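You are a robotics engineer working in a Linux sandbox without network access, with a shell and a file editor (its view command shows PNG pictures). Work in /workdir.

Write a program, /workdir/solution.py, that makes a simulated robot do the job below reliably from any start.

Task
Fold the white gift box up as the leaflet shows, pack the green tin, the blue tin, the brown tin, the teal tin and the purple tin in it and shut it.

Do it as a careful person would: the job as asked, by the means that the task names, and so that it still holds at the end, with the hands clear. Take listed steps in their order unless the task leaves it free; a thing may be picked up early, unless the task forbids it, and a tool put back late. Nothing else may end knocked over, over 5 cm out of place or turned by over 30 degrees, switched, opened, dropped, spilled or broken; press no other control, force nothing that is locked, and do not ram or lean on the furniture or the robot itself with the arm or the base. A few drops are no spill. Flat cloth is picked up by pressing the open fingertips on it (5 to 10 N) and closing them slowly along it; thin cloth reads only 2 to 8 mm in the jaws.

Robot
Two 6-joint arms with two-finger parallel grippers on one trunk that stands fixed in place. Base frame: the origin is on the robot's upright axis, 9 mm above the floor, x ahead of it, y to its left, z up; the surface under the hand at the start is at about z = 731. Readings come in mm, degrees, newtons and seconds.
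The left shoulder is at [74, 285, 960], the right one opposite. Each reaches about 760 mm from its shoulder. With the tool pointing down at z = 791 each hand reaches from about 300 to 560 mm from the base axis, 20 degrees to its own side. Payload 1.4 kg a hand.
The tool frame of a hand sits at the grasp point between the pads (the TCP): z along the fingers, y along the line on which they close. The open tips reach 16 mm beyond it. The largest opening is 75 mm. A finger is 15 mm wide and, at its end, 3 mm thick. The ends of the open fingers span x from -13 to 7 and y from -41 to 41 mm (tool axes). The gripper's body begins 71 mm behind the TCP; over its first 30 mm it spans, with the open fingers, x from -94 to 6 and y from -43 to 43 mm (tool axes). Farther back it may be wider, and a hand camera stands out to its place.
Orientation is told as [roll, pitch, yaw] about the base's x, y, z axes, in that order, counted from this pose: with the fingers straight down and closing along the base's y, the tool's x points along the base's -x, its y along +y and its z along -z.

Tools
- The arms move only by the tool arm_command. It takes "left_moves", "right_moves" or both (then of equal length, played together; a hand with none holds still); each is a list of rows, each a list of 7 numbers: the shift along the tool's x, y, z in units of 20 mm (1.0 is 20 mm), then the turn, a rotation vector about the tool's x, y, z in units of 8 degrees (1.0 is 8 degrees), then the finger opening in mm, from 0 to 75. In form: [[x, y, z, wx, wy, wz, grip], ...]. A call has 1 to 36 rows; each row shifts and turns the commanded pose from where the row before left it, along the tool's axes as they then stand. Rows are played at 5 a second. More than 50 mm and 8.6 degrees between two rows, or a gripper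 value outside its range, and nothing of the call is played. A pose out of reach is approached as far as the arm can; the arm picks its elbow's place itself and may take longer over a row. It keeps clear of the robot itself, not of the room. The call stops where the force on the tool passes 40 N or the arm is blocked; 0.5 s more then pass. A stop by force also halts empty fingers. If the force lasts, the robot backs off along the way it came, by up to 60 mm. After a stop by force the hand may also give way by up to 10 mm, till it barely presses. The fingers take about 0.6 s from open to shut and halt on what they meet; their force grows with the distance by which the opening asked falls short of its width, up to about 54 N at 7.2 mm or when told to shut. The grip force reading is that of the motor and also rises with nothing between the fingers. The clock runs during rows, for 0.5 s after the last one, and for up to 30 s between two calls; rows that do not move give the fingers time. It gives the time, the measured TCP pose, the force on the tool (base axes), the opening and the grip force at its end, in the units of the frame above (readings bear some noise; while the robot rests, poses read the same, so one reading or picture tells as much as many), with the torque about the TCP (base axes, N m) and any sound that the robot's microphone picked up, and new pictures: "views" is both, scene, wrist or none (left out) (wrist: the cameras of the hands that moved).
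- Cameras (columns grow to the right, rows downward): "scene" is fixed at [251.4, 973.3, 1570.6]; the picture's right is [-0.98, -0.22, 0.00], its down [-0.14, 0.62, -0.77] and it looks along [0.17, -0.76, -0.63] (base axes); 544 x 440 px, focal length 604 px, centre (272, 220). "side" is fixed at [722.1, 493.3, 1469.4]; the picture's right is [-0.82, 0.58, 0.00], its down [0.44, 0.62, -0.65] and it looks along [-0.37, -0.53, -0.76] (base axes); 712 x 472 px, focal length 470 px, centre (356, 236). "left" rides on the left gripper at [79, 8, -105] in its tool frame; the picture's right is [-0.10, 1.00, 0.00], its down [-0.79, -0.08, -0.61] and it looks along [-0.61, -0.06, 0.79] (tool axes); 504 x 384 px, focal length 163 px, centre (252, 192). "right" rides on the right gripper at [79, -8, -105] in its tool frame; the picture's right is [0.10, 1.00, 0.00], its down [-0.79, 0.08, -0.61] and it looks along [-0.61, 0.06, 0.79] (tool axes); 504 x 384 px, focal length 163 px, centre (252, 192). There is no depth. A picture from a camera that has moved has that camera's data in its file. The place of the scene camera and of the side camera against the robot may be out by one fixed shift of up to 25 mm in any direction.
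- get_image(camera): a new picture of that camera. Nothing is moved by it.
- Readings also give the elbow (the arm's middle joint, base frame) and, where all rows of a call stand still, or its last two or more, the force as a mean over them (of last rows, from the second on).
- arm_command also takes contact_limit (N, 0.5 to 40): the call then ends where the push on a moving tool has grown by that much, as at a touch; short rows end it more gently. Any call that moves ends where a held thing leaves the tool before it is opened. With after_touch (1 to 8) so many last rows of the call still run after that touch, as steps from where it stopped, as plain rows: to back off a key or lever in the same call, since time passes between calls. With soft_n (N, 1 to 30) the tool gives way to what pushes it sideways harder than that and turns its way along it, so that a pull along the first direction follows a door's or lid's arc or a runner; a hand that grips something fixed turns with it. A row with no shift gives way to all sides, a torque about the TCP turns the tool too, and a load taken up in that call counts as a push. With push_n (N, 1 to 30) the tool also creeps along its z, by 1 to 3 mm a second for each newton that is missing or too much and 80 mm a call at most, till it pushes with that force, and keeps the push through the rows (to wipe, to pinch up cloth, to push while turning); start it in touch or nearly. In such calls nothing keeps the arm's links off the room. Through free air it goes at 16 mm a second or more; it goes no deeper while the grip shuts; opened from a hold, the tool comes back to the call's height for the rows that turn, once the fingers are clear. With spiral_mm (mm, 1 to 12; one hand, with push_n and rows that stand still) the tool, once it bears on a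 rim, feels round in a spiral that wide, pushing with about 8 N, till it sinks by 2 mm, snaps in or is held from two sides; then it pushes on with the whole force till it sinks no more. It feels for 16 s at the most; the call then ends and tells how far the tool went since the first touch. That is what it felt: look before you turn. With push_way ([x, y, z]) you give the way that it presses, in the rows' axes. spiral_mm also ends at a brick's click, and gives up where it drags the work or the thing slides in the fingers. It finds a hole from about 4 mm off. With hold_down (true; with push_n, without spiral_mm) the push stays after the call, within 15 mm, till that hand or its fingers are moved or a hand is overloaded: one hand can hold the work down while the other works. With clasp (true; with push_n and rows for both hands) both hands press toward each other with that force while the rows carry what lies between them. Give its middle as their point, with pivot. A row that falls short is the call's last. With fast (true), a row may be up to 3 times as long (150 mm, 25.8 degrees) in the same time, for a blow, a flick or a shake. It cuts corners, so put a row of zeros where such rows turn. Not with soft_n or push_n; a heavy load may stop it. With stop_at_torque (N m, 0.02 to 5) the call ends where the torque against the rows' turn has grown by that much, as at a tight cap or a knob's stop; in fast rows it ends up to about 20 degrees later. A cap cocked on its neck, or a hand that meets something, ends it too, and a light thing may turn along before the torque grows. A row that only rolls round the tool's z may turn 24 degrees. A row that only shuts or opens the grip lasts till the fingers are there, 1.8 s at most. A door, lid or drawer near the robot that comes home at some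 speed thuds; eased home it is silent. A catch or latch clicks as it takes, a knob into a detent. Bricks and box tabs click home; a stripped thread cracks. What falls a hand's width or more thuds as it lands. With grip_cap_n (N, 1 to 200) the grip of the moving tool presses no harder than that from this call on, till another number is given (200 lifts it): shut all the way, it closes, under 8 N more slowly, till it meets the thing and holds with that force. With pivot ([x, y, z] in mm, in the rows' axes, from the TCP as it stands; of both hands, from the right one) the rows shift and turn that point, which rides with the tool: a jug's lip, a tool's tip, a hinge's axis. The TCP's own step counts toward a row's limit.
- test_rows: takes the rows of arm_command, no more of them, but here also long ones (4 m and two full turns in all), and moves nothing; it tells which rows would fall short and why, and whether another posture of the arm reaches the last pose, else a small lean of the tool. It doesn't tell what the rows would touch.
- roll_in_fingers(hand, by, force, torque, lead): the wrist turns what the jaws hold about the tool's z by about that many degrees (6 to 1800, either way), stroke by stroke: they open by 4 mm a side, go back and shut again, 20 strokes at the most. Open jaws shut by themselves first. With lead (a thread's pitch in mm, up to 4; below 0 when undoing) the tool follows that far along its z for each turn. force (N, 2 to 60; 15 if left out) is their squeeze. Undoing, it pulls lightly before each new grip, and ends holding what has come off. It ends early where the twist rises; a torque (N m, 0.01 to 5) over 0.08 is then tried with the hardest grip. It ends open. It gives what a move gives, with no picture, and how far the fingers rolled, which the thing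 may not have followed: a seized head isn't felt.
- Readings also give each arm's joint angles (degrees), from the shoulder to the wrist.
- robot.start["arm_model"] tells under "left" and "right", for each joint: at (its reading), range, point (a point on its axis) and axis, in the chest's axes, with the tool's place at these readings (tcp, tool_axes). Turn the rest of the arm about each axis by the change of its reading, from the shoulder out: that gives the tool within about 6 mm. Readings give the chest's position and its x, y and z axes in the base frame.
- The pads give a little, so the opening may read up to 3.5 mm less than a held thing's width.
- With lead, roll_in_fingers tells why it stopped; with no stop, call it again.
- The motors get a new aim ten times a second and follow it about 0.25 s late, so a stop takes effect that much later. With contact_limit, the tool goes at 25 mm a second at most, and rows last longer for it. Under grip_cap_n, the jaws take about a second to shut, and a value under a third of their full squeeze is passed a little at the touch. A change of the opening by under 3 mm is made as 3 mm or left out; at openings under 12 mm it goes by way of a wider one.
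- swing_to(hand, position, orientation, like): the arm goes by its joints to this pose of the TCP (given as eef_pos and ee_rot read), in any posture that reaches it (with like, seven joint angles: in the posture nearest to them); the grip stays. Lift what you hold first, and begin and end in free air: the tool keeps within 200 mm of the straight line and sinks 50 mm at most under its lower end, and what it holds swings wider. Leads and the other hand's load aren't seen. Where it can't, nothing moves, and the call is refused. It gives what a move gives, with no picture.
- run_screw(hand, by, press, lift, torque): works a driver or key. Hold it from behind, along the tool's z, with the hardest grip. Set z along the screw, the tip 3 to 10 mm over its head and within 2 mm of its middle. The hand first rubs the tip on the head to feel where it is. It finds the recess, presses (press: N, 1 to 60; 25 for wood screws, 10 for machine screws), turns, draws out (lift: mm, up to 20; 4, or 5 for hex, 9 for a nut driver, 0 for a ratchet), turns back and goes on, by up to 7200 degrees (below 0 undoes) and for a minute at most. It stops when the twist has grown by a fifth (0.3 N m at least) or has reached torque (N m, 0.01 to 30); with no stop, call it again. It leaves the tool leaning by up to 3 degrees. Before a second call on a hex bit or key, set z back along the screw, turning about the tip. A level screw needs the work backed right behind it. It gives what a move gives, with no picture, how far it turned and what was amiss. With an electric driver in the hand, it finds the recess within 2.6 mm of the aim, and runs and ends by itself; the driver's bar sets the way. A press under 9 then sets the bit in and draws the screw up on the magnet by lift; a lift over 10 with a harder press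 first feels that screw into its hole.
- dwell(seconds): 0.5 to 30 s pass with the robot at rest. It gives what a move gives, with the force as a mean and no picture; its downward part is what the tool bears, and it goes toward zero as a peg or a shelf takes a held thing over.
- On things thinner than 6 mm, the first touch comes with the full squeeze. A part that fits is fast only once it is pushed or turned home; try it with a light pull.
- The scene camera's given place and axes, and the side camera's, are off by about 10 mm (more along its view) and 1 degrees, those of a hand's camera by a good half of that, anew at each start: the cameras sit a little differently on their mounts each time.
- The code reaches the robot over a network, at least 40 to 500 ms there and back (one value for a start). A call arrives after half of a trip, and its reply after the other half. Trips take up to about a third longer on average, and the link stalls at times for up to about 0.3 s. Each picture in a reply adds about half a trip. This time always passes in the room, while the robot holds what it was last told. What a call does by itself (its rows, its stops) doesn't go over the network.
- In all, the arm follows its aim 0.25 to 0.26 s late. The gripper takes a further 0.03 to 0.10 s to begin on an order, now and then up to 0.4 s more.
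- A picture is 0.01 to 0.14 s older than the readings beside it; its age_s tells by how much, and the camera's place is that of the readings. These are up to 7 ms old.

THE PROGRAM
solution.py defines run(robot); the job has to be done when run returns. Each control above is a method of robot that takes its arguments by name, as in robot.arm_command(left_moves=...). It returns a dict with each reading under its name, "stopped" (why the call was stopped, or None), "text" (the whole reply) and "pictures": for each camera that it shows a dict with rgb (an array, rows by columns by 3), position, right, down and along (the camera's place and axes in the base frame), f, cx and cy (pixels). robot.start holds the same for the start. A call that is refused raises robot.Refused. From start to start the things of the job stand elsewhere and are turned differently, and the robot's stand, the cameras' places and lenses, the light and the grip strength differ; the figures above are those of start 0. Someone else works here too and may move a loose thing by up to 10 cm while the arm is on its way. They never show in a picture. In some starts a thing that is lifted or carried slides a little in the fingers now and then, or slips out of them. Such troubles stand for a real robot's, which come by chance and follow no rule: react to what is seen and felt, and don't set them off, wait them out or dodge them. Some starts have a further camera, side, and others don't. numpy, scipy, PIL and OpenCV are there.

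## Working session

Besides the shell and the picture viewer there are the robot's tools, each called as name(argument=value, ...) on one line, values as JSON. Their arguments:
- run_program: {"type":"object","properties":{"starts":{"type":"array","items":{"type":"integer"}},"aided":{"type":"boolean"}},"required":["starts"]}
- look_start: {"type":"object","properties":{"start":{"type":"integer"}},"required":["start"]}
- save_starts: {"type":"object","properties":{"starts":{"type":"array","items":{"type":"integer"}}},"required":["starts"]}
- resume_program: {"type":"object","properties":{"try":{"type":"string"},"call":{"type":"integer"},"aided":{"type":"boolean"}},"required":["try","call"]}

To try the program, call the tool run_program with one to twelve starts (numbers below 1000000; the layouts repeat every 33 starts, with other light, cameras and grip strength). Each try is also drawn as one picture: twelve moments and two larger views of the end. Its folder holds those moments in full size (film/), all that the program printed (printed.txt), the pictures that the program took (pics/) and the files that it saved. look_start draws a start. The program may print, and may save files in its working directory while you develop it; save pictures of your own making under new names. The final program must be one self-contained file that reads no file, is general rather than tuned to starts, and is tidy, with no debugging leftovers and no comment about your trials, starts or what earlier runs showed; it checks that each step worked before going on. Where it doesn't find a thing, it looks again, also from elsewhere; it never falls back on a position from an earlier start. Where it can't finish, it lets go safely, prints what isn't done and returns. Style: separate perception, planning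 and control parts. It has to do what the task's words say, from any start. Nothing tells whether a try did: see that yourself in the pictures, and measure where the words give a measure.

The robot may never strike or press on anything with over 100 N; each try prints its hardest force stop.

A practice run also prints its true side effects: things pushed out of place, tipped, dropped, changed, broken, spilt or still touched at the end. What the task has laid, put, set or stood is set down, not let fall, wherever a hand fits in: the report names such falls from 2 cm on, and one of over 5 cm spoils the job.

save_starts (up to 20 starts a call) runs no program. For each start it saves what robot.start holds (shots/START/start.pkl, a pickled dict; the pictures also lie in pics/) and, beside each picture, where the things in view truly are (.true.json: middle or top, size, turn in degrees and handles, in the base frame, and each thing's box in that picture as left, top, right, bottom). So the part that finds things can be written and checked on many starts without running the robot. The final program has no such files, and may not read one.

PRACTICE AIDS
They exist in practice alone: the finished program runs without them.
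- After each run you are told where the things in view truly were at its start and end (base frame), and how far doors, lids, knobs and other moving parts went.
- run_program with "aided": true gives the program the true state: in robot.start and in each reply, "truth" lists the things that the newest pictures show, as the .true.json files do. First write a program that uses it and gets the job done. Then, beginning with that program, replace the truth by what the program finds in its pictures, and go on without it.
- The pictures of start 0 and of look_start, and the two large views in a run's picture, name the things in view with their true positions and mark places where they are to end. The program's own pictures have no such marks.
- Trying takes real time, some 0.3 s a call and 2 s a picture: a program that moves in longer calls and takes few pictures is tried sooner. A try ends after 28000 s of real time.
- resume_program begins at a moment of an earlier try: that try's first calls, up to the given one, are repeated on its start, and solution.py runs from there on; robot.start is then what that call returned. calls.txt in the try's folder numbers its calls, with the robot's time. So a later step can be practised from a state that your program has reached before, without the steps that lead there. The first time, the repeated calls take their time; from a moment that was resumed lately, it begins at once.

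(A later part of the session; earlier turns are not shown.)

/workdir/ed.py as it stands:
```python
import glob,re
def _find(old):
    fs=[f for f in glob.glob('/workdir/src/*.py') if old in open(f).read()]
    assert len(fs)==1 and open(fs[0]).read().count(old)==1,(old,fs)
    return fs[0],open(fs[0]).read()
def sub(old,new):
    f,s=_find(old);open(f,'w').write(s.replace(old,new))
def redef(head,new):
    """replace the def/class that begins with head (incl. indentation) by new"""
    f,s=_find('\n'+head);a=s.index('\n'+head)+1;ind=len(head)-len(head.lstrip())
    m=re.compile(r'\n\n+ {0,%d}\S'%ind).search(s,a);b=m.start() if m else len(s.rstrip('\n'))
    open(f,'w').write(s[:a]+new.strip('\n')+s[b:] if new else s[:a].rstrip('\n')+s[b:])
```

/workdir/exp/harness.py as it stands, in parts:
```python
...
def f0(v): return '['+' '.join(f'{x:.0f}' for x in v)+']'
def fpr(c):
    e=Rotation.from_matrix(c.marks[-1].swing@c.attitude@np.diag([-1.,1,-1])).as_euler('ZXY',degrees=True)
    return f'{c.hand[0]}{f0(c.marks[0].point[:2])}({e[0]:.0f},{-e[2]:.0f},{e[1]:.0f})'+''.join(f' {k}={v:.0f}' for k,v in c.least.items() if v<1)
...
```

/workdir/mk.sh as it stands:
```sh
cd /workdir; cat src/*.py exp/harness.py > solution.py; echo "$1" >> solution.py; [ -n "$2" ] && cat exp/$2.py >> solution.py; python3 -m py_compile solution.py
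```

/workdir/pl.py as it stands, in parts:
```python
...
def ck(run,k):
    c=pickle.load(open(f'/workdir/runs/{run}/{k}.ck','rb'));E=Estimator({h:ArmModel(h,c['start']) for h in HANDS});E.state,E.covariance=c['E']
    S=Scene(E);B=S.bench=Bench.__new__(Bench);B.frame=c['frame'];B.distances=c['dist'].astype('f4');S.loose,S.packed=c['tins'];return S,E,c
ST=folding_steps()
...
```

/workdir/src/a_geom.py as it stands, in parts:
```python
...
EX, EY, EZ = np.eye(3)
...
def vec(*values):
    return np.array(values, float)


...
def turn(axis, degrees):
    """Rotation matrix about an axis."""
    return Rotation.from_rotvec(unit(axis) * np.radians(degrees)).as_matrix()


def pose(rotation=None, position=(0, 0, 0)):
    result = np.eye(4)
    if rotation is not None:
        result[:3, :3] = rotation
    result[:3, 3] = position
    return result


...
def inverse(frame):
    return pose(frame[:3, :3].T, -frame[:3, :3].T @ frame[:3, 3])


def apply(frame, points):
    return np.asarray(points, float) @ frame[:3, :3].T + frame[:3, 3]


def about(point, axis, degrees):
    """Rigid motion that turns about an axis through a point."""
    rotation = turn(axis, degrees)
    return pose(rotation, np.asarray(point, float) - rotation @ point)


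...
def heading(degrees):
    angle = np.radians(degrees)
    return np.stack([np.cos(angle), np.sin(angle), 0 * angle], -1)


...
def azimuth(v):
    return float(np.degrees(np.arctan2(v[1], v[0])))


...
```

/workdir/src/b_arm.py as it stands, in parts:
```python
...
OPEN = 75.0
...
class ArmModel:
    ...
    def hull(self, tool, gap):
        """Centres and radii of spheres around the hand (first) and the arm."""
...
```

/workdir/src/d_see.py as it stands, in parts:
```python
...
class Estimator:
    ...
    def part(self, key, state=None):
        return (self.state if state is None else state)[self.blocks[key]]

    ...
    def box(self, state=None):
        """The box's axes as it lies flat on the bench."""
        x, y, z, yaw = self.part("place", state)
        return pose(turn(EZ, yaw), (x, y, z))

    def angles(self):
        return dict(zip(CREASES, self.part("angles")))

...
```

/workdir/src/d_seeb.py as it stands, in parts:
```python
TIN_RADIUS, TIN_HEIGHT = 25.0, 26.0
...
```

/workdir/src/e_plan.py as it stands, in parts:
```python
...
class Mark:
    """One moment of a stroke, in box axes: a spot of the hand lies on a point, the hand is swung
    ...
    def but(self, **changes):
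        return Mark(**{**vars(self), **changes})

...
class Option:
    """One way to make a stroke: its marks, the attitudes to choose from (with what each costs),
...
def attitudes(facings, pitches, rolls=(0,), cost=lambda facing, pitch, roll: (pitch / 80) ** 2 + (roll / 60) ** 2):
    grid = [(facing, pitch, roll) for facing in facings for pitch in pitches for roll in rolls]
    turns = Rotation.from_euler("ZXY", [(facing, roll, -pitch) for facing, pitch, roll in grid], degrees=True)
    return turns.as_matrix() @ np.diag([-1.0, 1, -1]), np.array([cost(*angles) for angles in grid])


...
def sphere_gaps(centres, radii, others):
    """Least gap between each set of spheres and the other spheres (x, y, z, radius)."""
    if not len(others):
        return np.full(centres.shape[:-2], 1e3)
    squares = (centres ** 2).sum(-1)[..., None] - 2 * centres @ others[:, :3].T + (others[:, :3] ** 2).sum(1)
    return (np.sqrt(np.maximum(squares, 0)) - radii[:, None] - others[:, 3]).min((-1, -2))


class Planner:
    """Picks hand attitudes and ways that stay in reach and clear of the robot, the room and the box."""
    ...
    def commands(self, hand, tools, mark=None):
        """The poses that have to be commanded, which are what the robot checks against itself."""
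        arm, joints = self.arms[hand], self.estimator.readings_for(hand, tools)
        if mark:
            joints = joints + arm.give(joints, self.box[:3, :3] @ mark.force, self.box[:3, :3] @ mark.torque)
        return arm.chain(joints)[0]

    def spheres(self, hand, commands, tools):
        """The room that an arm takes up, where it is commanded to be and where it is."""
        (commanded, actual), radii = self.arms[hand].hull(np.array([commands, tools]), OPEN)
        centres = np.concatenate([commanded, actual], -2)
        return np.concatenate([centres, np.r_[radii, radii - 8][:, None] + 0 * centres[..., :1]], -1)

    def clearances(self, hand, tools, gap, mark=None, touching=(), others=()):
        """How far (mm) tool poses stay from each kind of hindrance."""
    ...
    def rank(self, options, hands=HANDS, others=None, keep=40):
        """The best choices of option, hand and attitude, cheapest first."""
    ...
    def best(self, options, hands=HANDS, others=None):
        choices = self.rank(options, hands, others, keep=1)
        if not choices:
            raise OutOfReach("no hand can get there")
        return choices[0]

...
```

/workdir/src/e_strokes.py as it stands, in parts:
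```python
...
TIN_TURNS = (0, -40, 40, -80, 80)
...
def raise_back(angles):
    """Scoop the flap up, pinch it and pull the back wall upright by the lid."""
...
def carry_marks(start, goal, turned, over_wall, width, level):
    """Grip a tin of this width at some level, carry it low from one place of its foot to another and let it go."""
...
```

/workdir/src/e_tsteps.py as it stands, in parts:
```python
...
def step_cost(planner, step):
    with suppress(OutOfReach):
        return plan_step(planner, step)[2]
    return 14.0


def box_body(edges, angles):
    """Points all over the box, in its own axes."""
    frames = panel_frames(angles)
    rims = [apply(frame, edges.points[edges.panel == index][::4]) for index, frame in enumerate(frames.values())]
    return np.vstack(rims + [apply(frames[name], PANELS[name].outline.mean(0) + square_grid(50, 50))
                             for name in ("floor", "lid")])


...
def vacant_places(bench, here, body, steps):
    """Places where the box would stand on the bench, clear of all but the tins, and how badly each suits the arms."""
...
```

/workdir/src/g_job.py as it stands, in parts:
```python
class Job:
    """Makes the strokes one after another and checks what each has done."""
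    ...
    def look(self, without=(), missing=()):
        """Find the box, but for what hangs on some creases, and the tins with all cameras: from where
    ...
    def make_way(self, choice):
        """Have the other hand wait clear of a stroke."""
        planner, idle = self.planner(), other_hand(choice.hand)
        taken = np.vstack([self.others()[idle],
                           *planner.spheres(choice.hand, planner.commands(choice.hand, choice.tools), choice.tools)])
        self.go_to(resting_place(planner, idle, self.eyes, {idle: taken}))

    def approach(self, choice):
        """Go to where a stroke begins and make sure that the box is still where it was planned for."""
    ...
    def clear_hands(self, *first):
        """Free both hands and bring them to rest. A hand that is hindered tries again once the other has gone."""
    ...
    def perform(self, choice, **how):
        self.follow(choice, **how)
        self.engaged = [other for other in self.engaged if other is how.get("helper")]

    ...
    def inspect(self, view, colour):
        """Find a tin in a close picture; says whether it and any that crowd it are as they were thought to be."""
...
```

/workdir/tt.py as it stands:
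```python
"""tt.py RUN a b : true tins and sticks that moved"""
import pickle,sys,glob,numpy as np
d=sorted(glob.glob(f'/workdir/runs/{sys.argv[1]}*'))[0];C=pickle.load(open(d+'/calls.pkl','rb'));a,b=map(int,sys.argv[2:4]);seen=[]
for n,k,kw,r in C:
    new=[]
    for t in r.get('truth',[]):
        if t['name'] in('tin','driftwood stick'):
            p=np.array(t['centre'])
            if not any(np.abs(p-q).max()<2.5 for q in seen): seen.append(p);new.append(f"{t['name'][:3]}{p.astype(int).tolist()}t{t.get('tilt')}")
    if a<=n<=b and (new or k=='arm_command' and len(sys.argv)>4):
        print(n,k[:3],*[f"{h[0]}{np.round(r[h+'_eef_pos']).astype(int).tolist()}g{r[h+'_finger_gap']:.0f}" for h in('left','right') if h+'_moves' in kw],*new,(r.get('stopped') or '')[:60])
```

```bash
cd /workdir; grep -hv '^ *\.$' runs/116*/printed.txt runs/117*/printed.txt | cut -c1-200
```

```text
18 pack #846
  tins br[657 59]e12 pu[668 192]e13 te[346 -201]e7 gr[596 -37]e11 bl[351 -168]e32
     POSTURE blue False [-64 -237 27] False
   !! 864 ['stopped in row 9 (right hand): the held thing left the tool; the commanded pose is now the measured one']
    r[-66 -227](-45,-15,0) tins=0 #854 [-46 48 3]
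packing the blue tin: stopped in row 9 (right hand): the held thing left the tool; the commanded pose is now the measured one
    r[-67 -239](15,-0,0) #877 [-46 -44 3]
     teal packed [-43 -43 3] e10
    l[-37 -141](-90,15,0) #905 [-46 48 3]
     blue packed [-47 53 3] e9
    r[187 -86](15,30,0) #927 [0 2 3]
     green packed [4 4 3] e11
    l[263 7](-70,42,0) #955 [46 -44 3]
     brown packed [46 -46 3] e6
    l[312 154](-74,-0,50) #975 [192 110 1]
     purple  [199 117 1] e17
    l[200 121](30,30,0) #983 [46 48 3]
     purple packed [47 49 3] e13
  check #1010 box[399 39 739 4] err[-9 7 -3 2] front ear+=80/90 front ear-=79/90 back=38/37 lid=12/13
19 shutting the lid #1010
    l[0 246](0,15,-50) #1013 
     miss [2.3 0.1 2.3]
     miss [2.2 0.9 4.1]
     miss [3.9 0.9 5.2]
    r[0 4](-0,30,-4) #1018 
  check #1048 box[399 39 739 4] err[-9 8 -3 1] front ear+=80/90 front ear-=79/90 back ear+=81/90 back=88/88 lid=92/94
END 227s 207M cpu 33s calls 1048 views 28 every row is in reach
14 raising the back wall #755
    r[-45 -45](60,20,0) #758  0.4
    l[57 116](90,-15,15) #765 
  check #782 box[396 93 744 7] err[12 1 -4 1] back ear+=76/76
    r[-45 -20](90,-0,-12) #785  0.7
    l[57 116](59,-8,13) #792 
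  check #809 box[396 92 744 7] err[12 -0 -4 1] back ear+=78/81
    r[-45 -45](-0,-0,12) #814  0.7
    l[-57 115](59,8,-13) #821 
  check #838 box[396 92 744 7] err[12 -0 -4 1] back ear-=80/81
    r[-45 -20](-60,-0,25) #843  1.8
    l[35 356](0,32,-24) #850 
  check #869 box[395 94 744 6] err[10 1 -4 -1] inner=102/93 back=43/42 lid=13/14
15 folding wing+ #869
  goal [395 34 42] []
    l[-92 0](-90,15,0) #872 
  moved #890 box[397 38 744 42] err[9 1 -4 0] rim=79/86 inner=102/93
    r[-45 10](-30,-0,12) #895  0.9
    l[113 212](-94,19,3) #902 
  check #927 box[398 39 744 42] err[10 2 -4 0] rim=79/86 inner=102/93 back=41/40 lid=12/14 wing+=93/94
END 457s 355M cpu 42s calls 927 views 35 every row is in reach
```

```bash
cd /workdir && python3 sm.py 115_start223 0 12 | fold -w 220; grep -B3 -A3 'force on the tool' runs/115_start223/printed.txt | head -24 | cut -c1-170
cat > exp/tip.py <<'E'

_pack=Job.pack
def _tip_then_pack(s):
    sc=s.scene;B=s.estimator.box();n=0
    for c in sorted(sc.loose,key=lambda c:np.linalg.norm(sc.loose[c]-(430,-200,740))):
        st=apply(inverse(B),sc.loose[c]);opts=[]
        for f in range(-120,121,15):
            at=lambda h,g,a:Mark(st+(14+h)*EZ,(-2,0,8),g,swing=turn(heading(f+90),a),stride=15)
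            opts.append(Option([at(28,75,0).but(then='settle'),at(0,75,0),at(0,44,0),at(0,44,0),at(0,44,0),at(30,44,0),at(30,44,35),at(30,44,75),at(14,44,75),at(14,60,75),at(14,60,75),at(80,60,75)],attitudes([f],[40]),['floor'],hover=90))
        try: ch=Planner(sc,[c]).best(opts)
        except Trouble: continue
        s.make_way(ch);s.inspect(s.approach(ch),c);d=apply(inverse(s.estimator.box()),sc.loose[c])-st
        ch.marks=[m.but(point=m.point+d) for m in ch.marks];s.perform(ch);print('TIPPED',c);n+=1
        if n==3: break
    s.clear_hands();s.look();_pack(s)
Job.pack=_tip_then_pack
E
./mk.sh "RESUME=[('115_start229',18)];STEPS=1" tip; grep -h '^18 ' runs/115_start2{19,14}/printed.txt
```

```text
== 115_start223  0 1#59 G[395 -18 11] [blue, green] !166 ['stopped in row 9 (right hand): the force on the tool passe <stopped in row 9 (right hand): the force on the tool passed > (s+54) (s+81) | 2 3 4#285 !307 ['stoppe
d in row 5 (left hand): the force on the tool passed <stopped in row 5 (left hand): the force on the tool passed i> () (s-83) | 5 6 7 8 9#462 (front36 rim1 inner1) (front49 rim31) | 10 11#603 !641 ['heard: click, click']
 (s+90 s-89 fe+90 fe-90 front89 rim81 inner99) | 12 
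    r[0 -165](90,-0,0) #127  0.8 -0.2
  moved #139 box[407 -19 744 10] err[14 -2 -4 -0]
    r[-78 0](60,34,0) #144  -0.8
   !! 166 ['stopped in row 9 (right hand): the force on the tool passed its limit at 40 N (the readings are from after the']
    l[149 60](-90,42,-6) #151  -1.5
raising side+: stopped in row 9 (right hand): the force on the tool passed its limit at 40 N (the readings are from after the stop); the commanded pose is now the measure
  check #178 box[407 -16 744 10] err[14 -0 -4 0] side+=54/54
    r[-78 -60](-60,-0,0) #181  1.0
    l[133 0](-90,42,-6) #188 
--
  check #285 box[404 -20 744 11] err[14 1 -4 1] side+=83/82
4 raising side- #285
    l[62 0](-60,34,0) #288  -0.5
   !! 307 ['stopped in row 5 (left hand): the force on the tool passed its limit at 40 N (the readings are from after the ']
    r[-148 -60](90,30,-6) #295  -1.6
raising side-: stopped in row 5 (left hand): the force on the tool passed its limit at 40 N (the readings are from after the stop); the commanded pose is now the measured
  check #319 box[406 -21 744 11] err[14 -0 -4 1] side-=14/17
    l[48 0](-120,34,0) #322  -1.7
    r[-148 -60](-81,0,6) #329  -0.9
--
  check #755 box[396 93 744 7] err[12 1 -4 1] lid=9/8
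14 raising the back wall #755
    r[-45 -20](-60,-0,25) #758  1.3
   !! 772 ['stopped in row 23 (right hand): the force on the tool passed its limit at 53 N (the readings are from after th']
18 pack #709
18 pack #768
```

```bash
cd /workdir && python3 tr2.py 115_start223 144 168 288 309 | cut -c1-170
```

```text
146 arm 11 r[-72 -5 4][-89 5 4]F[-1 -1 8] [393 -17 749 10 0]
148 arm 4 r[-76 -10 0][-93 -0 0]F[1 -1 22] 
150 arm 17 l[83 59 83][148 59 77]F[-5 2 1] 
153 arm 6 l[82 58 21][146 57 14]F[-0 0 1] r[-76 -10 0][-93 0 0]F[-2 -2 23] 
155 arm 1 l[81 58 19][146 57 12]F[-1 1 1] 
157 arm 1 l[82 57 20][147 57 13]F[-1 0 -0] 
159 arm 1 l[83 57 20][147 57 13]F[-2 1 1] [393 -16 749 10 0]
161 arm 4 l[82 59 7][146 59 -0]F[-0 0 7] r[-75 -10 0][-93 0 0]F[-0 -2 22] 
163 arm 16 l[60 53 24][87 53 23]F[7 0 3] r[-72 -8 2][-89 2 2]F[-5 -1 24] [393 -17 749 10 0] side+=92
164 dwe 0 [393 -16 749 10 0]
166 arm 9 l[73 57 59][99 58 58]F[1 0 2] r[-70 -3 5][-87 7 5]F[2 1 -1] [393 -15 749 10 0] side+=54
168 arm 7 l[73 105 105][99 105 103]F[-1 0 -1] 
290 arm 11 l[50 -5 3][67 5 3]F[-1 1 8] [390 -21 749 10 0]
292 arm 4 l[47 2 -2][64 12 -2]F[1 1 23] 
294 arm 13 r[-90 -64 79][-154 -64 74]F[0 -1 1] 
297 arm 6 l[46 0 -2][63 10 -2]F[-2 1 23] r[-91 -64 19][-156 -64 14]F[-0 1 1] 
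299 arm 1 r[-88 -59 18][-153 -60 12]F[-2 -1 0] 
301 arm 1 r[-85 -59 19][-150 -59 13]F[2 1 -0] 
303 arm 1 r[-85 -58 20][-149 -58 13]F[2 0 -1] 
305 arm 4 l[46 -0 -2][63 10 -2]F[-1 3 24] r[-87 -62 8][-152 -62 1]F[2 0 7] 
307 arm 16 l[52 -9 5][69 1 5]F[1 -1 1] r[-70 -58 11][-135 -58 4]F[0 0 -1] [392 -21 749 10 0]
309 arm 7 r[-73 -93 73][-138 -94 65]F[-1 1 -4] 
```

```bash
cd /workdir && ./mk.sh "RESUME=[('115_start219',18)];STEPS=1" tip; grep -H '^18 ' runs/115_start2{19,14}/printed.txt
```

```text
runs/115_start219/printed.txt:18 pack #709
runs/115_start214/printed.txt:18 pack #768
```

```bash
cd /workdir && tail -22 solution.py | head -6 | cut -c1-150; ls runs | tail -2
```

```text
    try: _run(robot)
    except Stop: pass
    except Exception: print(traceback.format_exc()[-900:])
    j=jobs[0];import resource;print(f'END {time.time()-t:.0f}s {resource.getrusage(0).ru_maxrss//1024}M cpu {time.process_time()-c:.0f}s calls {j.spy.
    pickle.dump(j.spy.calls,open('calls.pkl','wb'));pickle.dump((dict(j.spy.start),j.shots),open('views.pkl','wb'));print(' '*3100+'.')
RESUME=[('115_start219',18)];STEPS=1
116_start229
117_start223
```

resume_program(try="115_start219", call=709, aided=true)

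```text
start 219: the program ran to its end; ended at 2275 s after 826 calls; force stops 0; side effects: none; picture: runs/118_start219/film.png
truly, at the start (base frame, mm): white gift box middle [487.0, -22.0, 735.0], turned -10.0 degrees; tin middle [285.0, -341.0, 746.0], turned 8.0 degrees; white gift box inside top [488.0, -20.0, 736.0], turned -10.0 degrees; tin middle [584.0, -299.0, 746.0], turned -34.0 degrees; tin middle [329.0, -237.0, 746.0], turned -134.0 degrees; tin middle [434.0, -314.0, 746.0], turned 79.0 degrees; tin middle [688.0, -346.0, 746.0], turned 173.0 degrees; white gift box left side middle [376.0, -2.0, 735.0], turned to 0.0 degrees (shut 90.0, open 0.0); white gift box left back ear middle [397.0, 114.0, 735.0], turned to 0.0 degrees (shut 90.0, open 0.0); white gift box left front ear middle [355.0, -121.0, 735.0], turned to -0.0 degrees (shut 90.0, open 0.0); driftwood stick middle [297.0, -488.0, 742.0], turned -105.0 degrees; driftwood stick middle [352.0, -515.0, 742.0], turned -104.0 degrees; white gift box back wall middle [508.0, 95.0, 735.0], turned to -0.0 degrees (shut 90.0, open 0.0); driftwood stick middle [416.0, -504.0, 742.0], turned -100.0 degrees; white gift box left lid wing middle [426.0, 227.0, 735.0], turned to 0.0 degrees (shut 90.0, open 0.0); white gift box front wall middle [467.0, -138.0, 735.0], turned to -0.0 degrees (shut 90.0, open 0.0)
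truly, at the end (base frame, mm): white gift box middle [398.0, 34.0, 735.0], turned 2.0 degrees; tin middle [290.0, -351.0, 758.0], turned 18.0 degrees; white gift box inside top [398.0, 36.0, 736.0], turned 2.0 degrees; tin middle [584.0, -299.0, 746.0], turned -34.0 degrees; tin middle [478.0, -183.0, 758.0], turned 119.0 degrees; tin middle [440.0, -305.0, 759.0], turned 151.0 degrees; tin middle [688.0, -346.0, 746.0], turned 173.0 degrees; white gift box lid flap middle [388.0, 280.0, 908.0], turned to 79.5 degrees (shut 90.0, open 0.0); white gift box left lid wing middle [304.0, 214.0, 840.0], turned to 92.0 degrees (shut 90.0, open 0.0); white gift box lid middle [390.0, 228.0, 827.0], turned to 12.9 degrees (shut 90.0, open 0.0); driftwood stick middle [297.0, -488.0, 742.0], turned -105.0 degrees; driftwood stick middle [352.0, -515.0, 742.0], turned -104.0 degrees; white gift box right lid wing middle [476.0, 221.0, 840.0], turned to 93.2 degrees (shut 90.0, open 0.0); driftwood stick middle [416.0, -504.0, 742.0], turned -100.0 degrees; drag knob middle [514.0, 507.0, 743.0], turned -131.0 degrees; driftwood stick middle [467.0, -551.0, 742.0], turned -108.0 degrees
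truly, parts that move: white gift box left side turns from 90 (shut) to 0 (open) degrees: 0 at the start, 0 to 136.2 on the way, 88.9 at the end; white gift box left back ear turns from 90 (shut) to 0 (open) degrees: 0 at the start, -3.9 to 138.9 on the way, 83.3 at the end; white gift box left front ear turns from 90 (shut) to 0 (open) degrees: -0 at the start, -3.9 to 142.1 on the way, 89.5 at the end; white gift box back wall turns from 90 (shut) to 0 (open) degrees: -0 at the start, -0 to 52.1 on the way, 37.4 at the end; white gift box left lid wing turns from 90 (shut) to 0 (open) degrees: 0 at the start, 0 to 154.7 on the way, 92 at the end; white gift box front wall turns from 90 (shut) to 0 (open) degrees: -0 at the start, -0.1 to 90.6 on the way, 89.4 at the end; white gift box lid turns from 90 (shut) to 0 (open) degrees: 0 at the start, -1.5 to 30.1 on the way, 12.9 at the end; white gift box right lid wing turns from 90 (shut) to 0 (open) degrees: 0 at the start, -0.3 to 156.1 on the way, 93.2 at the end
                                                                                                                                                                                                                                                                                                                                                                                                                                                                                                                                                                                                                                                                                                                                                                                                                                                                                                                                                                                                                                                                                                                                                                                                                                                                                                                                                                                                                      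                                                                                                                                                                                                                                                                                                                                                                                                                                                                                                                                                                                                                                                                                                                                                                                                                                                                                                                                                                                                                                                                                                                                                                            .
```

```bash
cd /workdir; grep -hv '^ *\.$' runs/$(ls runs | tail -1)/printed.txt | cut -c1-200
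```

```text
18 pack #709
  tins te[442 -312]e8 br[334 -234]e6 gr[292 -340]e7 bl[593 -297]e10 pu[698 -345]e10
    r[-80 -264](90,-35,0) #712 
TIPPED brown
    r[27 -351](60,-35,0) #725 
TIPPED teal
    r[-125 -375](-75,-35,0) things=-1 #740 
TIPPED green
     POSTURE brown False [-76 -257 1] az90 w0.061
     POSTURE brown True [-74 -260 1] az90 w0.061
    r[-74 -260](-3,-0,0) #762 [2 -207 -1]
     POSTURE brown False [1 -198 2] az90 w0.005
     brown  [1 -198 2] e4
     POSTURE brown True [0 -198 1] az90 w0.005
    r[0 -198](-43,-0,0) #788 [8 -271 -1]
     POSTURE brown False [14 -263 2] az54 w0.004
     brown  [14 -263 2] e5
     POSTURE brown True [14 -263 1] az54 w0.004
    r[14 -263](-39,-0,0) #814 [9 -189 -1]
     POSTURE brown False [14 -183 1] az54 w0.006
     brown  [14 -183 1] e7
     POSTURE brown True [13 -184 1] az54 w0.006
    r[13 -184](-39,-0,0) #834 [-46 -238 -1]
     POSTURE brown False [-39 -231 2] az54 w0.006
     brown  [-39 -231 2] e5
     POSTURE brown True [-38 -231 1] az54 w0.006
    r[-38 -231](-39,-0,0) #860 [28 -196 -1]
     POSTURE brown False [30 -185 1] az54 w0.006
     brown  [30 -185 1] e8
     POSTURE brown True [30 -186 1] az54 w0.006
    r[30 -186](-39,-0,0) #886 [-39 -219 -1]
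     POSTURE brown False [-34 -211 1] az54 w0.007
     brown  [-34 -211 1] e7
     POSTURE brown True [-34 -211 1] az54 w0.007
    r[-34 -211](-39,-0,0) #912 [34 -177 -1]
     POSTURE brown False [37 -168 1] az54 w0.006
     brown  [37 -168 1] e6
     POSTURE brown True [36 -168 1] az54 w0.006
    r[36 -168](-39,-0,0) #938 [-20 -224 -1]
     POSTURE brown False [-13 -218 1] az54 w0.006
     brown  [-13 -218 1] e7
     POSTURE brown True [-14 -218 1] az54 w0.006
    r[-14 -218](-39,15,0) #964 [53 -182 -1]
     POSTURE brown False [58 -174 1] az54 w0.007
     brown  [58 -174 1] e8
     POSTURE brown True [58 -175 1] az54 w0.007
    r[58 -175](-39,-0,0) #990 [-16 -205 -1]
     POSTURE brown False [-10 -199 2] az54 w0.006
     brown  [-10 -199 2] e7
     POSTURE brown True [-11 -199 2] az54 w0.006
    r[-11 -199](-39,15,0) #1016 [62 -226 -1]
     POSTURE brown False [70 -218 2] az54 w0.006
     brown  [70 -218 2] e6
     POSTURE brown True [70 -218 1] az54 w0.006
    r[70 -218](-39,-0,0) #1042 [-16 -205 -1]
     POSTURE brown False [-12 -198 2] az54 w0.005
     brown  [-12 -198 2] e6
     POSTURE brown True [-12 -198 1] az54 w0.005
    r[-12 -198](-39,-0,0) #1068 [34 -258 -1]
     POSTURE brown False [41 -251 2] az54 w0.006
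     brown  [41 -251 2] e8
     POSTURE brown True [41 -251 1] az54 w0.006
    r[41 -251](-39,-0,0) #1094 [-8 -185 -1]
     POSTURE brown False [-3 -178 1] az54 w0.005
     brown  [-3 -178 1] e7
     POSTURE brown True [-4 -178 2] az54 w0.005
    r[-4 -178](-39,-0,0) #1120 [16 -253 -1]
     POSTURE brown False [23 -247 1] az54 w0.006
     brown  [23 -247 1] e7
     POSTURE brown True [23 -247 2] az54 w0.006
    r[23 -247](-38,-0,0) #1146 [-31 -199 -1]
     POSTURE brown False [-27 -191 1] az54 w0.006
     brown  [-27 -191 1] e8
     POSTURE brown True [-28 -192 2] az54 w0.006
    r[-28 -192](-39,-0,0) #1172 [47 -220 -1]
     POSTURE brown False [57 -218 1] az66 w0.000
     brown  [57 -218 1] e8
     POSTURE brown True [58 -219 1] az66 w0.000
    r[58 -219](-27,-0,0) #1198 [-7 -185 -1]
     POSTURE brown False [-2 -176 2] az66 w0.006
     brown  [-2 -176 2] e7
     POSTURE brown True [-3 -176 1] az66 w0.006
    r[-3 -176](-26,-0,0) #1224 [-40 -237 -1]
     POSTURE brown False [-35 -231 2] az66 w0.006
     brown  [-35 -231 2] e6
     POSTURE brown True [-35 -231 1] az66 w0.006
    r[-35 -231](-27,-0,0) #1250 [32 -195 -1]
     POSTURE brown False [33 -185 1] az66 w0.006
     brown  [33 -185 1] e7
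     POSTURE brown True [32 -186 2] az66 w0.006
    r[32 -186](-26,-0,0) #1276 [-36 -218 -1]
     POSTURE brown False [-30 -211 2] az66 w0.006
     brown  [-30 -211 2] e6
     POSTURE brown True [-29 -211 2] az66 w0.006
    r[-29 -211](-67,-0,0) #1302 [37 -175 -1]
     POSTURE brown False [39 -174 2] az30 w0.002
     brown  [39 -174 2] e9
     POSTURE brown True [39 -173 1] az30 w0.003
    r[39 -173](-63,-0,0) #1328 [-18 -223 -1]
     POSTURE brown False [-11 -222 1] az30 w0.005
     brown  [-11 -222 1] e7
     POSTURE brown True [-9 -223 1] az30 w0.005
    r[-9 -223](117,-0,0) #1354 [55 -181 -1]
     POSTURE brown False [58 -176 1] az30 w0.002
     brown  [58 -176 1] e3
     POSTURE brown True [56 -173 1] az30 w0.002
    r[56 -173](-63,-0,0) #1380 [-17 -203 -1]
     POSTURE brown False [-11 -200 2] az30 w0.006
     brown  [-11 -200 2] e7
     POSTURE brown True [-12 -201 1] az30 w0.006
    r[-12 -201](-63,-0,0) #1406 [61 -225 -1]
     POSTURE brown False [70 -220 2] az30 w0.006
     brown  [70 -220 2] e8
     POSTURE brown True [70 -220 1] az30 w0.006
    r[70 -220](-63,-0,0) #1432 [-16 -206 -1]
     POSTURE brown False [-10 -202 1] az30 w0.006
     brown  [-10 -202 1] e9
     POSTURE brown True [-7 -202 1] az30 w0.006
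    r[-7 -202](117,-0,0) #1458 [66 -208 -1]
     POSTURE brown False [75 -203 2] az30 w0.002
     brown  [75 -203 2] e5
     POSTURE brown True [70 -200 1] az30 w0.002
    r[70 -200](-63,-0,0) #1484 [-16 -205 -1]
     POSTURE brown False [-9 -204 1] az30 w0.005
     brown  [-9 -204 1] e7
     POSTURE brown True [-10 -204 1] az30 w0.005
    r[-10 -204](-63,-0,0) #1510 [62 -226 -1]
     POSTURE brown False [70 -221 2] az30 w0.006
     brown  [70 -221 2] e8
Not done from packing the brown tin on: it can't be got into the box
END 915s 193M cpu 52s calls 1535 views 68 every row is in reach
```

```bash
cd /workdir && python3 - <<'E'
exec(open('/workdir/ed.py').read())
redef('def right_tin','''
def right_tin(label, start, goal, over_wall, level=36):
    """Take a tin that lies on its edge by its ends, and set it down leaning so far that it settles label up."""
    def script(turned, start):
        back = turn(EZ, turned) @ label
        edge = goal + TIN_RADIUS * back
        marks = carry_marks(start, edge + TIN_HEIGHT / 2 * back, turned, over_wall, TIN_HEIGHT, level)
        marks += [marks[-1].but(point=marks[-1].point + out * EZ, gap=TIN_HEIGHT + 20, stride=8) for out in (0, 70)]
        lean = about(edge, np.cross(back, EZ), 45)
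        return marks[:-7] + [mark.but(point=apply(lean, mark.point - above * EZ) + above * EZ,
                                      swing=lean[:3, :3] @ mark.swing)
                             for mark, above in zip(marks[-7:], (32, 8, 0, 0, 0, 0, 20))]

    poses = attitudes(azimuth(label) + vec(90, -90), (-15, 0, 15, 30, 42))
    return [Option(script(turned, start), poses, ["floor"], abs(turned) / 200, hover=100, goal=goal, level=level,
                   script=partial(script, turned)) for turned in TIN_TURNS]
''')
E
sed -i 's/^    s.clear_hands();s.look();_pack(s)/    s.clear_hands();s.look();s.save(18);print("SAVED",s.spy.n);s.limit=s.spy.n+330;_pack(s)/' exp/tip.py
cat >> exp/tip.py <<'E'
_mt=Job.move_tin
def _lim(s,*a):
    if s.spy.n>getattr(s,'limit',1e9): raise Stop
    _mt(s,*a)
Job.move_tin=_lim
E
./mk.sh "RESUME=[('115_start219',18)];STEPS=1" tip
```

```text
(no output)
```

resume_program(try="115_start219", call=709, aided=true)

```text
start 219: the program ran to its end; ended at 1725 s after 284 calls; force stops 0; side effects: none; picture: runs/119_start219/film.png
truly, at the start (base frame, mm): white gift box middle [487.0, -22.0, 735.0], turned -10.0 degrees; tin middle [285.0, -341.0, 746.0], turned 8.0 degrees; white gift box inside top [488.0, -20.0, 736.0], turned -10.0 degrees; tin middle [584.0, -299.0, 746.0], turned -34.0 degrees; tin middle [329.0, -237.0, 746.0], turned -134.0 degrees; tin middle [434.0, -314.0, 746.0], turned 79.0 degrees; tin middle [688.0, -346.0, 746.0], turned 173.0 degrees; white gift box left side middle [376.0, -2.0, 735.0], turned to 0.0 degrees (shut 90.0, open 0.0); white gift box left back ear middle [397.0, 114.0, 735.0], turned to 0.0 degrees (shut 90.0, open 0.0); white gift box left front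 ear middle [355.0, -121.0, 735.0], turned to -0.0 degrees (shut 90.0, open 0.0); driftwood stick middle [297.0, -488.0, 742.0], turned -105.0 degrees; driftwood stick middle [352.0, -515.0, 742.0], turned -104.0 degrees; white gift box back wall middle [508.0, 95.0, 735.0], turned to -0.0 degrees (shut 90.0, open 0.0); driftwood stick middle [416.0, -504.0, 742.0], turned -100.0 degrees; white gift box left lid wing middle [426.0, 227.0, 735.0], turned to 0.0 degrees (shut 90.0, open 0.0); white gift box front wall middle [467.0, -138.0, 735.0], turned to -0.0 degrees (shut 90.0, open 0.0)
truly, at the end (base frame, mm): white gift box middle [398.0, 34.0, 735.0], turned 2.0 degrees; tin middle [394.0, 38.0, 749.0], turned 8.0 degrees; white gift box inside top [398.0, 36.0, 736.0], turned 2.0 degrees; tin middle [446.0, -3.0, 749.0], turned -34.0 degrees; tin middle [350.0, -10.0, 749.0], turned -95.0 degrees; tin middle [347.0, 85.0, 749.0], turned 80.0 degrees; tin middle [437.0, 88.0, 749.0], turned 173.0 degrees; white gift box lid flap middle [387.0, 281.0, 907.0], turned to 79.5 degrees (shut 90.0, open 0.0); white gift box left lid wing middle [303.0, 215.0, 840.0], turned to 92.0 degrees (shut 90.0, open 0.0); white gift box lid middle [389.0, 229.0, 826.0], turned to 12.7 degrees (shut 90.0, open 0.0); driftwood stick middle [297.0, -488.0, 742.0], turned -105.0 degrees; white gift box right lid wing middle [476.0, 222.0, 840.0], turned to 93.2 degrees (shut 90.0, open 0.0); driftwood stick middle [352.0, -515.0, 742.0], turned -104.0 degrees; driftwood stick middle [416.0, -504.0, 742.0], turned -100.0 degrees; drag knob middle [514.0, 507.0, 743.0], turned -131.0 degrees; driftwood stick middle [467.0, -551.0, 742.0], turned -108.0 degrees
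truly, parts that move: white gift box left side turns from 90 (shut) to 0 (open) degrees: 0 at the start, 0 to 88.9 on the way, 88.9 at the end; white gift box left back ear turns from 90 (shut) to 0 (open) degrees: 0 at the start, 0 to 83.3 on the way, 83.3 at the end; white gift box left front ear turns from 90 (shut) to 0 (open) degrees: -0 at the start, -0 to 89.5 on the way, 89.5 at the end; white gift box back wall turns from 90 (shut) to 0 (open) degrees: -0 at the start, -0 to 34.4 on the way, 34.3 at the end; white gift box left lid wing turns from 90 (shut) to 0 (open) degrees: 0 at the start, 0 to 92 on the way, 92 at the end; white gift box front wall turns from 90 (shut) to 0 (open) degrees: -0 at the start, -0 to 89.4 on the way, 89.4 at the end; white gift box lid flap turns from 90 (shut) to 0 (open) degrees: 79.5 at the start, 79.5 to 79.5 on the way, 79.5 at the end; white gift box lid turns from 90 (shut) to 0 (open) degrees: 12.9 at the start, 12.7 to 12.9 on the way, 12.7 at the end
                                                                                                                                                                                                                                                                                                                                                                                                                                                                                                                                                                                                                                                                                                                                                                                                                                                                                                                                                                                                                                                                                                                                                                                                                                                                                                                                                                                                                                    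                                                                                                                                                                                                                                                                                                                                                                                                                                                                                                                                                                                                                                                                                                                                                                                                                                                                                                                                                                                                                                                                                                                                                              .
```

```bash
cd /workdir; grep -hv '^ *\.$' runs/$(ls runs | tail -1)/printed.txt | cut -c1-200 | tail -n +9 | head -60; python3 tt.py 119 750 2000 | tail -22 | cut -c1-120
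```

```text
SAVED 756
     POSTURE brown False [-78 -255 1] az102 w0.037
     POSTURE brown True [-75 -256 2] az90 w0.034
    r[-75 -256](9,-0,45) #762 [2 -207 -1]
     brown  [5 -191 -1] e7
    r[8 -193](45,-0,0) #788 [-46 -44 3]
     brown packed [-46 -40 3] e7
     POSTURE teal False [24 -345 2] az66 w0.174
     POSTURE teal True [22 -345 2] az66 w0.174
    r[22 -345](-27,0,45) #817 [1 -209 -1]
     teal  [13 -198 -1] e7
    r[12 -200](-45,-0,0) #843 [-46 48 3]
     teal packed [-45 50 3] e4
     POSTURE green False [-124 -388 2] az-66 w0.092
     POSTURE green True [-124 -386 2] az-66 w0.092
    r[-124 -386](21,0,-45) #872 [7 -192 -1]
     green  [14 -185 -1] e6
    r[14 -185](75,15,0) #898 [0 2 3]
     green packed [-3 7 3] e9
    r[168 -346](-30,30,0) #924 [46 -44 3]
     blue packed [48 -41 3] e5
    r[309 -398](87,0,-40) #950 [190 -395 -1]
     purple  [195 -392 -1] e4
    r[200 -393](30,30,0) #964 [46 48 3]
     purple packed [44 54 3] e8
  check #993 box[396 38 731 3] err[-2 4 -2 1] front ear+=78/90 front ear-=78/90 back=35/34 lid=13/13
END 344s 202M cpu 40s calls 993 views 32 every row is in reach
837 arm r[413, -163, 767]g25 tin[422, -156, 760]t44 
839 arm r[396, -195, 816]g46 tin[418, -163, 746]t0 
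855 arm r[348, 88, 783]g48 tin[347, 84, 773]t0 
861 arm r[348, 86, 789]g48 tin[346, 84, 778]t0 
863 arm r[349, 88, 759]g48 tin[347, 85, 750]t0 
884 arm r[417, -149, 804]g25 tin[421, -163, 785]t46 
886 arm r[416, -150, 807]g25 tin[419, -164, 788]t45 
892 arm r[418, -150, 779]g25 tin[421, -163, 760]t45 
894 arm r[403, -118, 830]g46 tin[419, -149, 746]t0 
910 arm r[394, 41, 787]g49 tin[393, 36, 776]t0 
914 arm r[395, 39, 789]g49 tin[392, 35, 779]t1 
918 arm r[396, 42, 759]g49 tin[394, 38, 750]t0 
936 arm r[442, 4, 788]g49 tin[442, -1, 774]t1 
938 arm r[440, -1, 784]g49 tin[440, -5, 769]t1 
940 arm r[443, -2, 789]g49 tin[443, -6, 774]t1 
942 arm r[444, 0, 792]g49 tin[444, -5, 777]t1 
944 arm r[445, 3, 764]g49 tin[446, -3, 750]t0 
960 arm r[637, -341, 820]g0 tin[613, -346, 746]t0 
976 arm r[437, 90, 784]g49 tin[434, 84, 769]t1 
978 arm r[437, 89, 782]g49 tin[434, 83, 766]t1 
982 arm r[439, 90, 791]g49 tin[435, 85, 775]t1 
984 arm r[440, 93, 765]g49 tin[437, 88, 749]t0 
```

```bash
cd /workdir && cat t_plan.py pl.py | head -50
```

```text
"""t_plan.py RUN,ck[,x,y,yaw] ... : plan view"""
exec(open('/workdir/pl.py').read().split("if __name__")[0])
def planview(S,goals=(),tag=''):
    E=S.estimator;k=.5;P=lambda p:(int((650-p[1])*k),int((850-p[0])*k))
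    yy,xx=np.meshgrid(650-np.arange(600)/k,850-np.arange(400)/k);pts=np.dstack([xx,yy,0*xx+E.box()[2,3]])
    I=np.full((400,600,3),230,np.uint8);I[S.bench.inset(pts)<0]=150;I[(xx<160)&(abs(yy)<450)]-=40;I[S.bench.room(pts)<1]=(90,90,200);I[S.bench.room(pts+100*EZ)<1]=(40,40,120)
    for B,col in [(E.box(),(0,0,0))]+[(g,(0,150,0)) for g in goals]:
        for n,F in panel_frames(E.angles()).items(): cv2.polylines(I,[np.array([P(p) for p in apply(B@F,PANELS[n].outline)])],True,col,1)
    for c,p in S.loose.items(): cv2.circle(I,P(p),12,(200,0,0),1);cv2.putText(I,c[:2],(P(p)[0]-8,P(p)[1]+4),0,.4,(200,0,0))
    cv2.putText(I,tag,(3,14),0,.5,(0,0,0));return I
if __name__=='__main__':
    ims=[]
    for a in sys.argv[1:]:
        r,k,*g=a.split(',');S,E,c=ck(r,k);g=list(map(float,g));ims.append(planview(S,[pose(turn(EZ,g[2]),(*g[:2],0))] if g else [],r))
    grid(ims,2)
exec(open('/workdir/dev.py').read())
exec(open('/workdir/exp/harness.py').read().split('class Spy')[0])
def ck(run,k):
    c=pickle.load(open(f'/workdir/runs/{run}/{k}.ck','rb'));E=Estimator({h:ArmModel(h,c['start']) for h in HANDS});E.state,E.covariance=c['E']
    S=Scene(E);B=S.bench=Bench.__new__(Bench);B.frame=c['frame'];B.distances=c['dist'].astype('f4');S.loose,S.packed=c['tins'];return S,E,c
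ST=folding_steps()
if __name__=='__main__' and len(sys.argv)>3:
  for run in sys.argv[3:]:
    S,E,c=ck(run,sys.argv[1]);a=E.angles();print(run,f0(E.part('place')))
    for i in range(int(sys.argv[1]),int(sys.argv[2])+1):
        try: x,h,cost=plan_step(Planner(S,angles=a),ST[i]);print('  ',i,f'{cost:.1f}',fpr(x),'|',h and fpr(h))
        except Trouble as t: print('  ',i,t)
        a={**a,**ST[i].leaves}
```

```bash
cd /workdir && ls runs/115_start209/film | head -20
```

```text
00_0s.png
01_140s.png
02_298s.png
03_579s.png
04_872s.png
05_1134s.png
06_1427s.png
07_1678s.png
08_1792s.png
09_1946s.png
10_2228s.png
11_2403s.png
```

```bash
cd /workdir && python3 t_plan.py 115_start209,14 && python3 - <<'E'
import cv2,numpy as np
a=cv2.imread('/workdir/v/m.png')[:400,:600];b=cv2.imread('/workdir/runs/115_start209/film/06_1427s.png');b=cv2.resize(b,None,fx=400/b.shape[0],fy=400/b.shape[0]);cv2.imwrite('/workdir/v/m.png',np.hstack([a,b]))
E
cat > /tmp/h.py <<'E'
exec(open('/workdir/pl.py').read().split("if __name__")[0])
S,E,c=ck('115_start209',14);a=E.angles();here=E.part('place');body=box_body(E.edges,a)
pl,un=vacant_places(S.bench,here,body,ST[14:15]);print(len(pl),pl.min(0),pl.max(0))
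for yaw in (-5,3,11,19):
  print('yaw',yaw)
  for y in (-84,-44,-4,36):
    o=[]
    for x in (357,377,397,417):
        d=np.abs(pl-(x,y,here[2],yaw)).max(1).min()
        o.append(f"{step_cost(Planner(S,list(S.loose),pose(turn(EZ,yaw),(x,y,here[2])),a),ST[14]):4.1f}"+('*' if d<3 else ' '))
    print('  ',y,*o)
E
python3 /tmp/h.py
```

```text
325 [286.9 -83.6 740.6  -9.4] [506.9  96.4 740.6  46.6]
yaw -5
   -84 14.0  14.0  14.0  14.0 
   -44 14.0* 14.0  14.0  14.0 
   -4 14.0  14.0  14.0  14.0 
   36 14.0  14.0  14.0  14.0 
yaw 3
   -84 14.0  14.0* 14.0  14.0 
   -44 14.0* 14.0* 14.0  14.0 
   -4  4.9* 14.0   4.9  14.0 
   36 14.0  14.0  14.0  14.0 
yaw 11
   -84 14.0* 14.0* 14.0* 14.0 
   -44 14.0* 14.0* 14.0* 14.0 
   -4 14.0* 14.0* 14.0  14.0 
   36 14.0* 14.0  14.0  14.0 
yaw 19
   -84 14.0  14.0  14.0* 14.0 
   -44 14.0  14.0  14.0* 14.0 
   -4 14.0  14.0  14.0* 14.0*
   36 14.0  14.0  14.0* 14.0 
```

View /workdir/v/m.png

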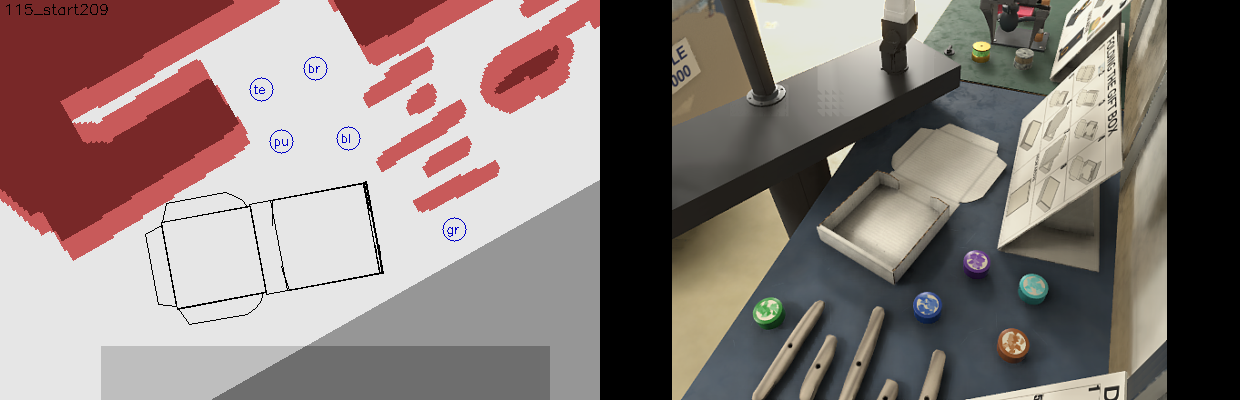

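```bash
cd /workdir && cat > /tmp/h2.py <<'E'
exec(open('/workdir/pl.py').read().split("if __name__")[0])
S,E,c=ck('115_start209',14);a=E.angles();here=E.part('place')
for x,y,yaw in ((377,-4,11),(377,-44,3),(397,-44,11),(377,36,11),(397,36,19)):
    P=Planner(S,list(S.loose),pose(turn(EZ,yaw),(x,y,here[2])),a);o,h=raise_back(a);r=P.rank(o,keep=6);hh=[q for q in P.rank(h) if q.hand=='right']
    print(x,y,yaw,len(r),*[f'{q.cost:.1f} {fpr(q)} |' for q in r[:3]],len(hh))
    if r:
        tools=np.array([m.tools[-1] for m in hh]);hulls=P.spheres('right',P.commands('right',tools,hh[0].marks[-1]),tools)
        for q in r[:3]:
            g=np.array([sphere_gaps(hulls[...,:3],hulls[0,:,3],np.column_stack(P.arms['left'].hull(P.commands('left',t,m),OPEN)))-12 for t,m in zip(q.tools,q.keys)]);k=g.min(0).argmax()
            print('    ',k,fpr(hh[k]),f'{hh[k].cost:.1f}',f0(g[:,k]))
    else:
      for op in o[::2]:
        for k in range(5):
            L=[P.clearances('left',(P.box@m.tools(op.attitudes))[k:k+1],m.gap,m,op.touching) for m in op.keys]
            print('    ',op.marks[0].point[0],k,*[f'{kk}={min(l[kk][0] for l in L):.0f}@{np.argmin([l[kk][0] for l in L])}/{len(L)}' for kk in L[0] if min(l[kk][0] for l in L)<0],end=';')
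        print()
E
python3 /tmp/h2.py
```

```text
377 -4 11 0 227
     -35.0 0 reach=-40@11/17 trunk=-5@2/17 things=-11@0/17;     -35.0 1 reach=-32@12/17 trunk=-30@2/17;     -35.0 2 reach=-25@11/17 trunk=-31@2/17;     -35.0 3 reach=-10@11/17 trunk=-31@1/17;     -35.0 4 reach=-2@12/17 trunk=-31@0/17;
     0.0 0 reach=-57@11/17 things=-33@0/17;     0.0 1 reach=-33@11/17 trunk=-7@1/17;     0.0 2 reach=-26@12/17 trunk=-25@1/17;     0.0 3 reach=-14@11/17 trunk=-31@1/17;     0.0 4 trunk=-31@1/17;
     35.0 0 reach=-75@11/17 things=-44@1/17;     35.0 1 reach=-48@11/17 things=-33@2/17;     35.0 2 reach=-28@11/17 trunk=-7@1/17 things=-3@2/17;     35.0 3 reach=-16@12/17 trunk=-17@1/17;     35.0 4 trunk=-26@1/17;
377 -44 3 0 215
     -35.0 0 reach=-63@11/17 things=-43@0/17;     -35.0 1 reach=-38@11/17 things=-18@0/17;     -35.0 2 reach=-25@12/17 trunk=-17@1/17;     -35.0 3 reach=-18@11/17 trunk=-31@1/17;     -35.0 4 trunk=-31@1/17;
     0.0 0 reach=-82@11/17 things=-44@1/17;     0.0 1 reach=-54@11/17 things=-43@0/17;     0.0 2 reach=-33@11/17 things=-13@0/17;     0.0 3 reach=-18@12/17;     0.0 4 reach=-1@11/17 trunk=-7@1/17;
     35.0 0 reach=-102@11/17 things=-44@1/17;     35.0 1 reach=-72@11/17 things=-43@0/17;     35.0 2 reach=-48@11/17 things=-43@0/17;     35.0 3 reach=-30@11/17 things=-13@0/17;     35.0 4 reach=-8@11/17;
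397 -44 11 0 236
     -35.0 0 reach=-79@11/17 things=-18@0/17;     -35.0 1 reach=-59@11/17 trunk=-9@2/17;     -35.0 2 reach=-43@11/17 trunk=-25@1/17;     -35.0 3 reach=-31@11/17 trunk=-31@1/17;     -35.0 4 reach=-22@12/17 trunk=-31@0/17;
     0.0 0 reach=-96@11/17 things=-43@0/17;     0.0 1 reach=-72@11/17;     0.0 2 reach=-54@11/17 trunk=-20@1/17;     0.0 3 reach=-40@11/17 trunk=-31@1/17;     0.0 4 reach=-23@11/17 trunk=-31@1/17;
     35.0 0 reach=-114@11/17 things=-44@1/17;     35.0 1 reach=-88@11/17 things=-33@0/17;     35.0 2 reach=-67@11/17;     35.0 3 reach=-52@11/17;     35.0 4 reach=-32@11/17 trunk=-5@1/17;
377 36 11 0 207
     -35.0 0 reach=-37@12/17 trunk=-5@2/17 things=-18@2/17;     -35.0 1 reach=-16@11/17 trunk=-30@2/17;     -35.0 2 reach=-6@12/17 trunk=-31@2/17;     -35.0 3 trunk=-31@1/17;     -35.0 4 trunk=-31@1/17;
     0.0 0 reach=-35@12/17 things=-43@2/17;     0.0 1 reach=-26@11/17 trunk=-6@1/17 things=-18@2/17;     0.0 2 reach=-7@11/17 trunk=-25@1/17;     0.0 3 trunk=-31@1/17;     0.0 4 trunk=-31@1/17;
     35.0 0 reach=-51@11/17 things=-44@2/17;     35.0 1 reach=-27@12/17 things=-43@2/17;     35.0 2 reach=-13@11/17 trunk=-7@1/17 things=-23@2/17;     35.0 3 trunk=-18@1/17 things=-3@2/17;     35.0 4 trunk=-26@1/17;
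397 36 19 0 227
     -35.0 0 reach=-37@12/17 trunk=-15@2/17;     -35.0 1 reach=-33@12/17 trunk=-31@2/17;     -35.0 2 reach=-19@11/17 trunk=-31@2/17;     -35.0 3 reach=-10@11/17 trunk=-31@1/17;     -35.0 4 reach=-3@12/17 trunk=-31@3/17;
     0.0 0 reach=-47@11/17 trunk=-3@2/17 things=-13@2/17;     0.0 1 reach=-31@12/17 trunk=-24@2/17;     0.0 2 reach=-24@11/17 trunk=-30@2/17;     0.0 3 reach=-11@11/17 trunk=-31@1/17;     0.0 4 reach=-1@11/17 trunk=-31@1/17;
     35.0 0 reach=-64@11/17 things=-43@2/17;     35.0 1 reach=-39@11/17 trunk=-8@1/17 things=-8@2/17;     35.0 2 reach=-24@12/17 trunk=-25@1/17;     35.0 3 reach=-18@11/17 trunk=-31@1/17;     35.0 4 trunk=-31@1/17;
```

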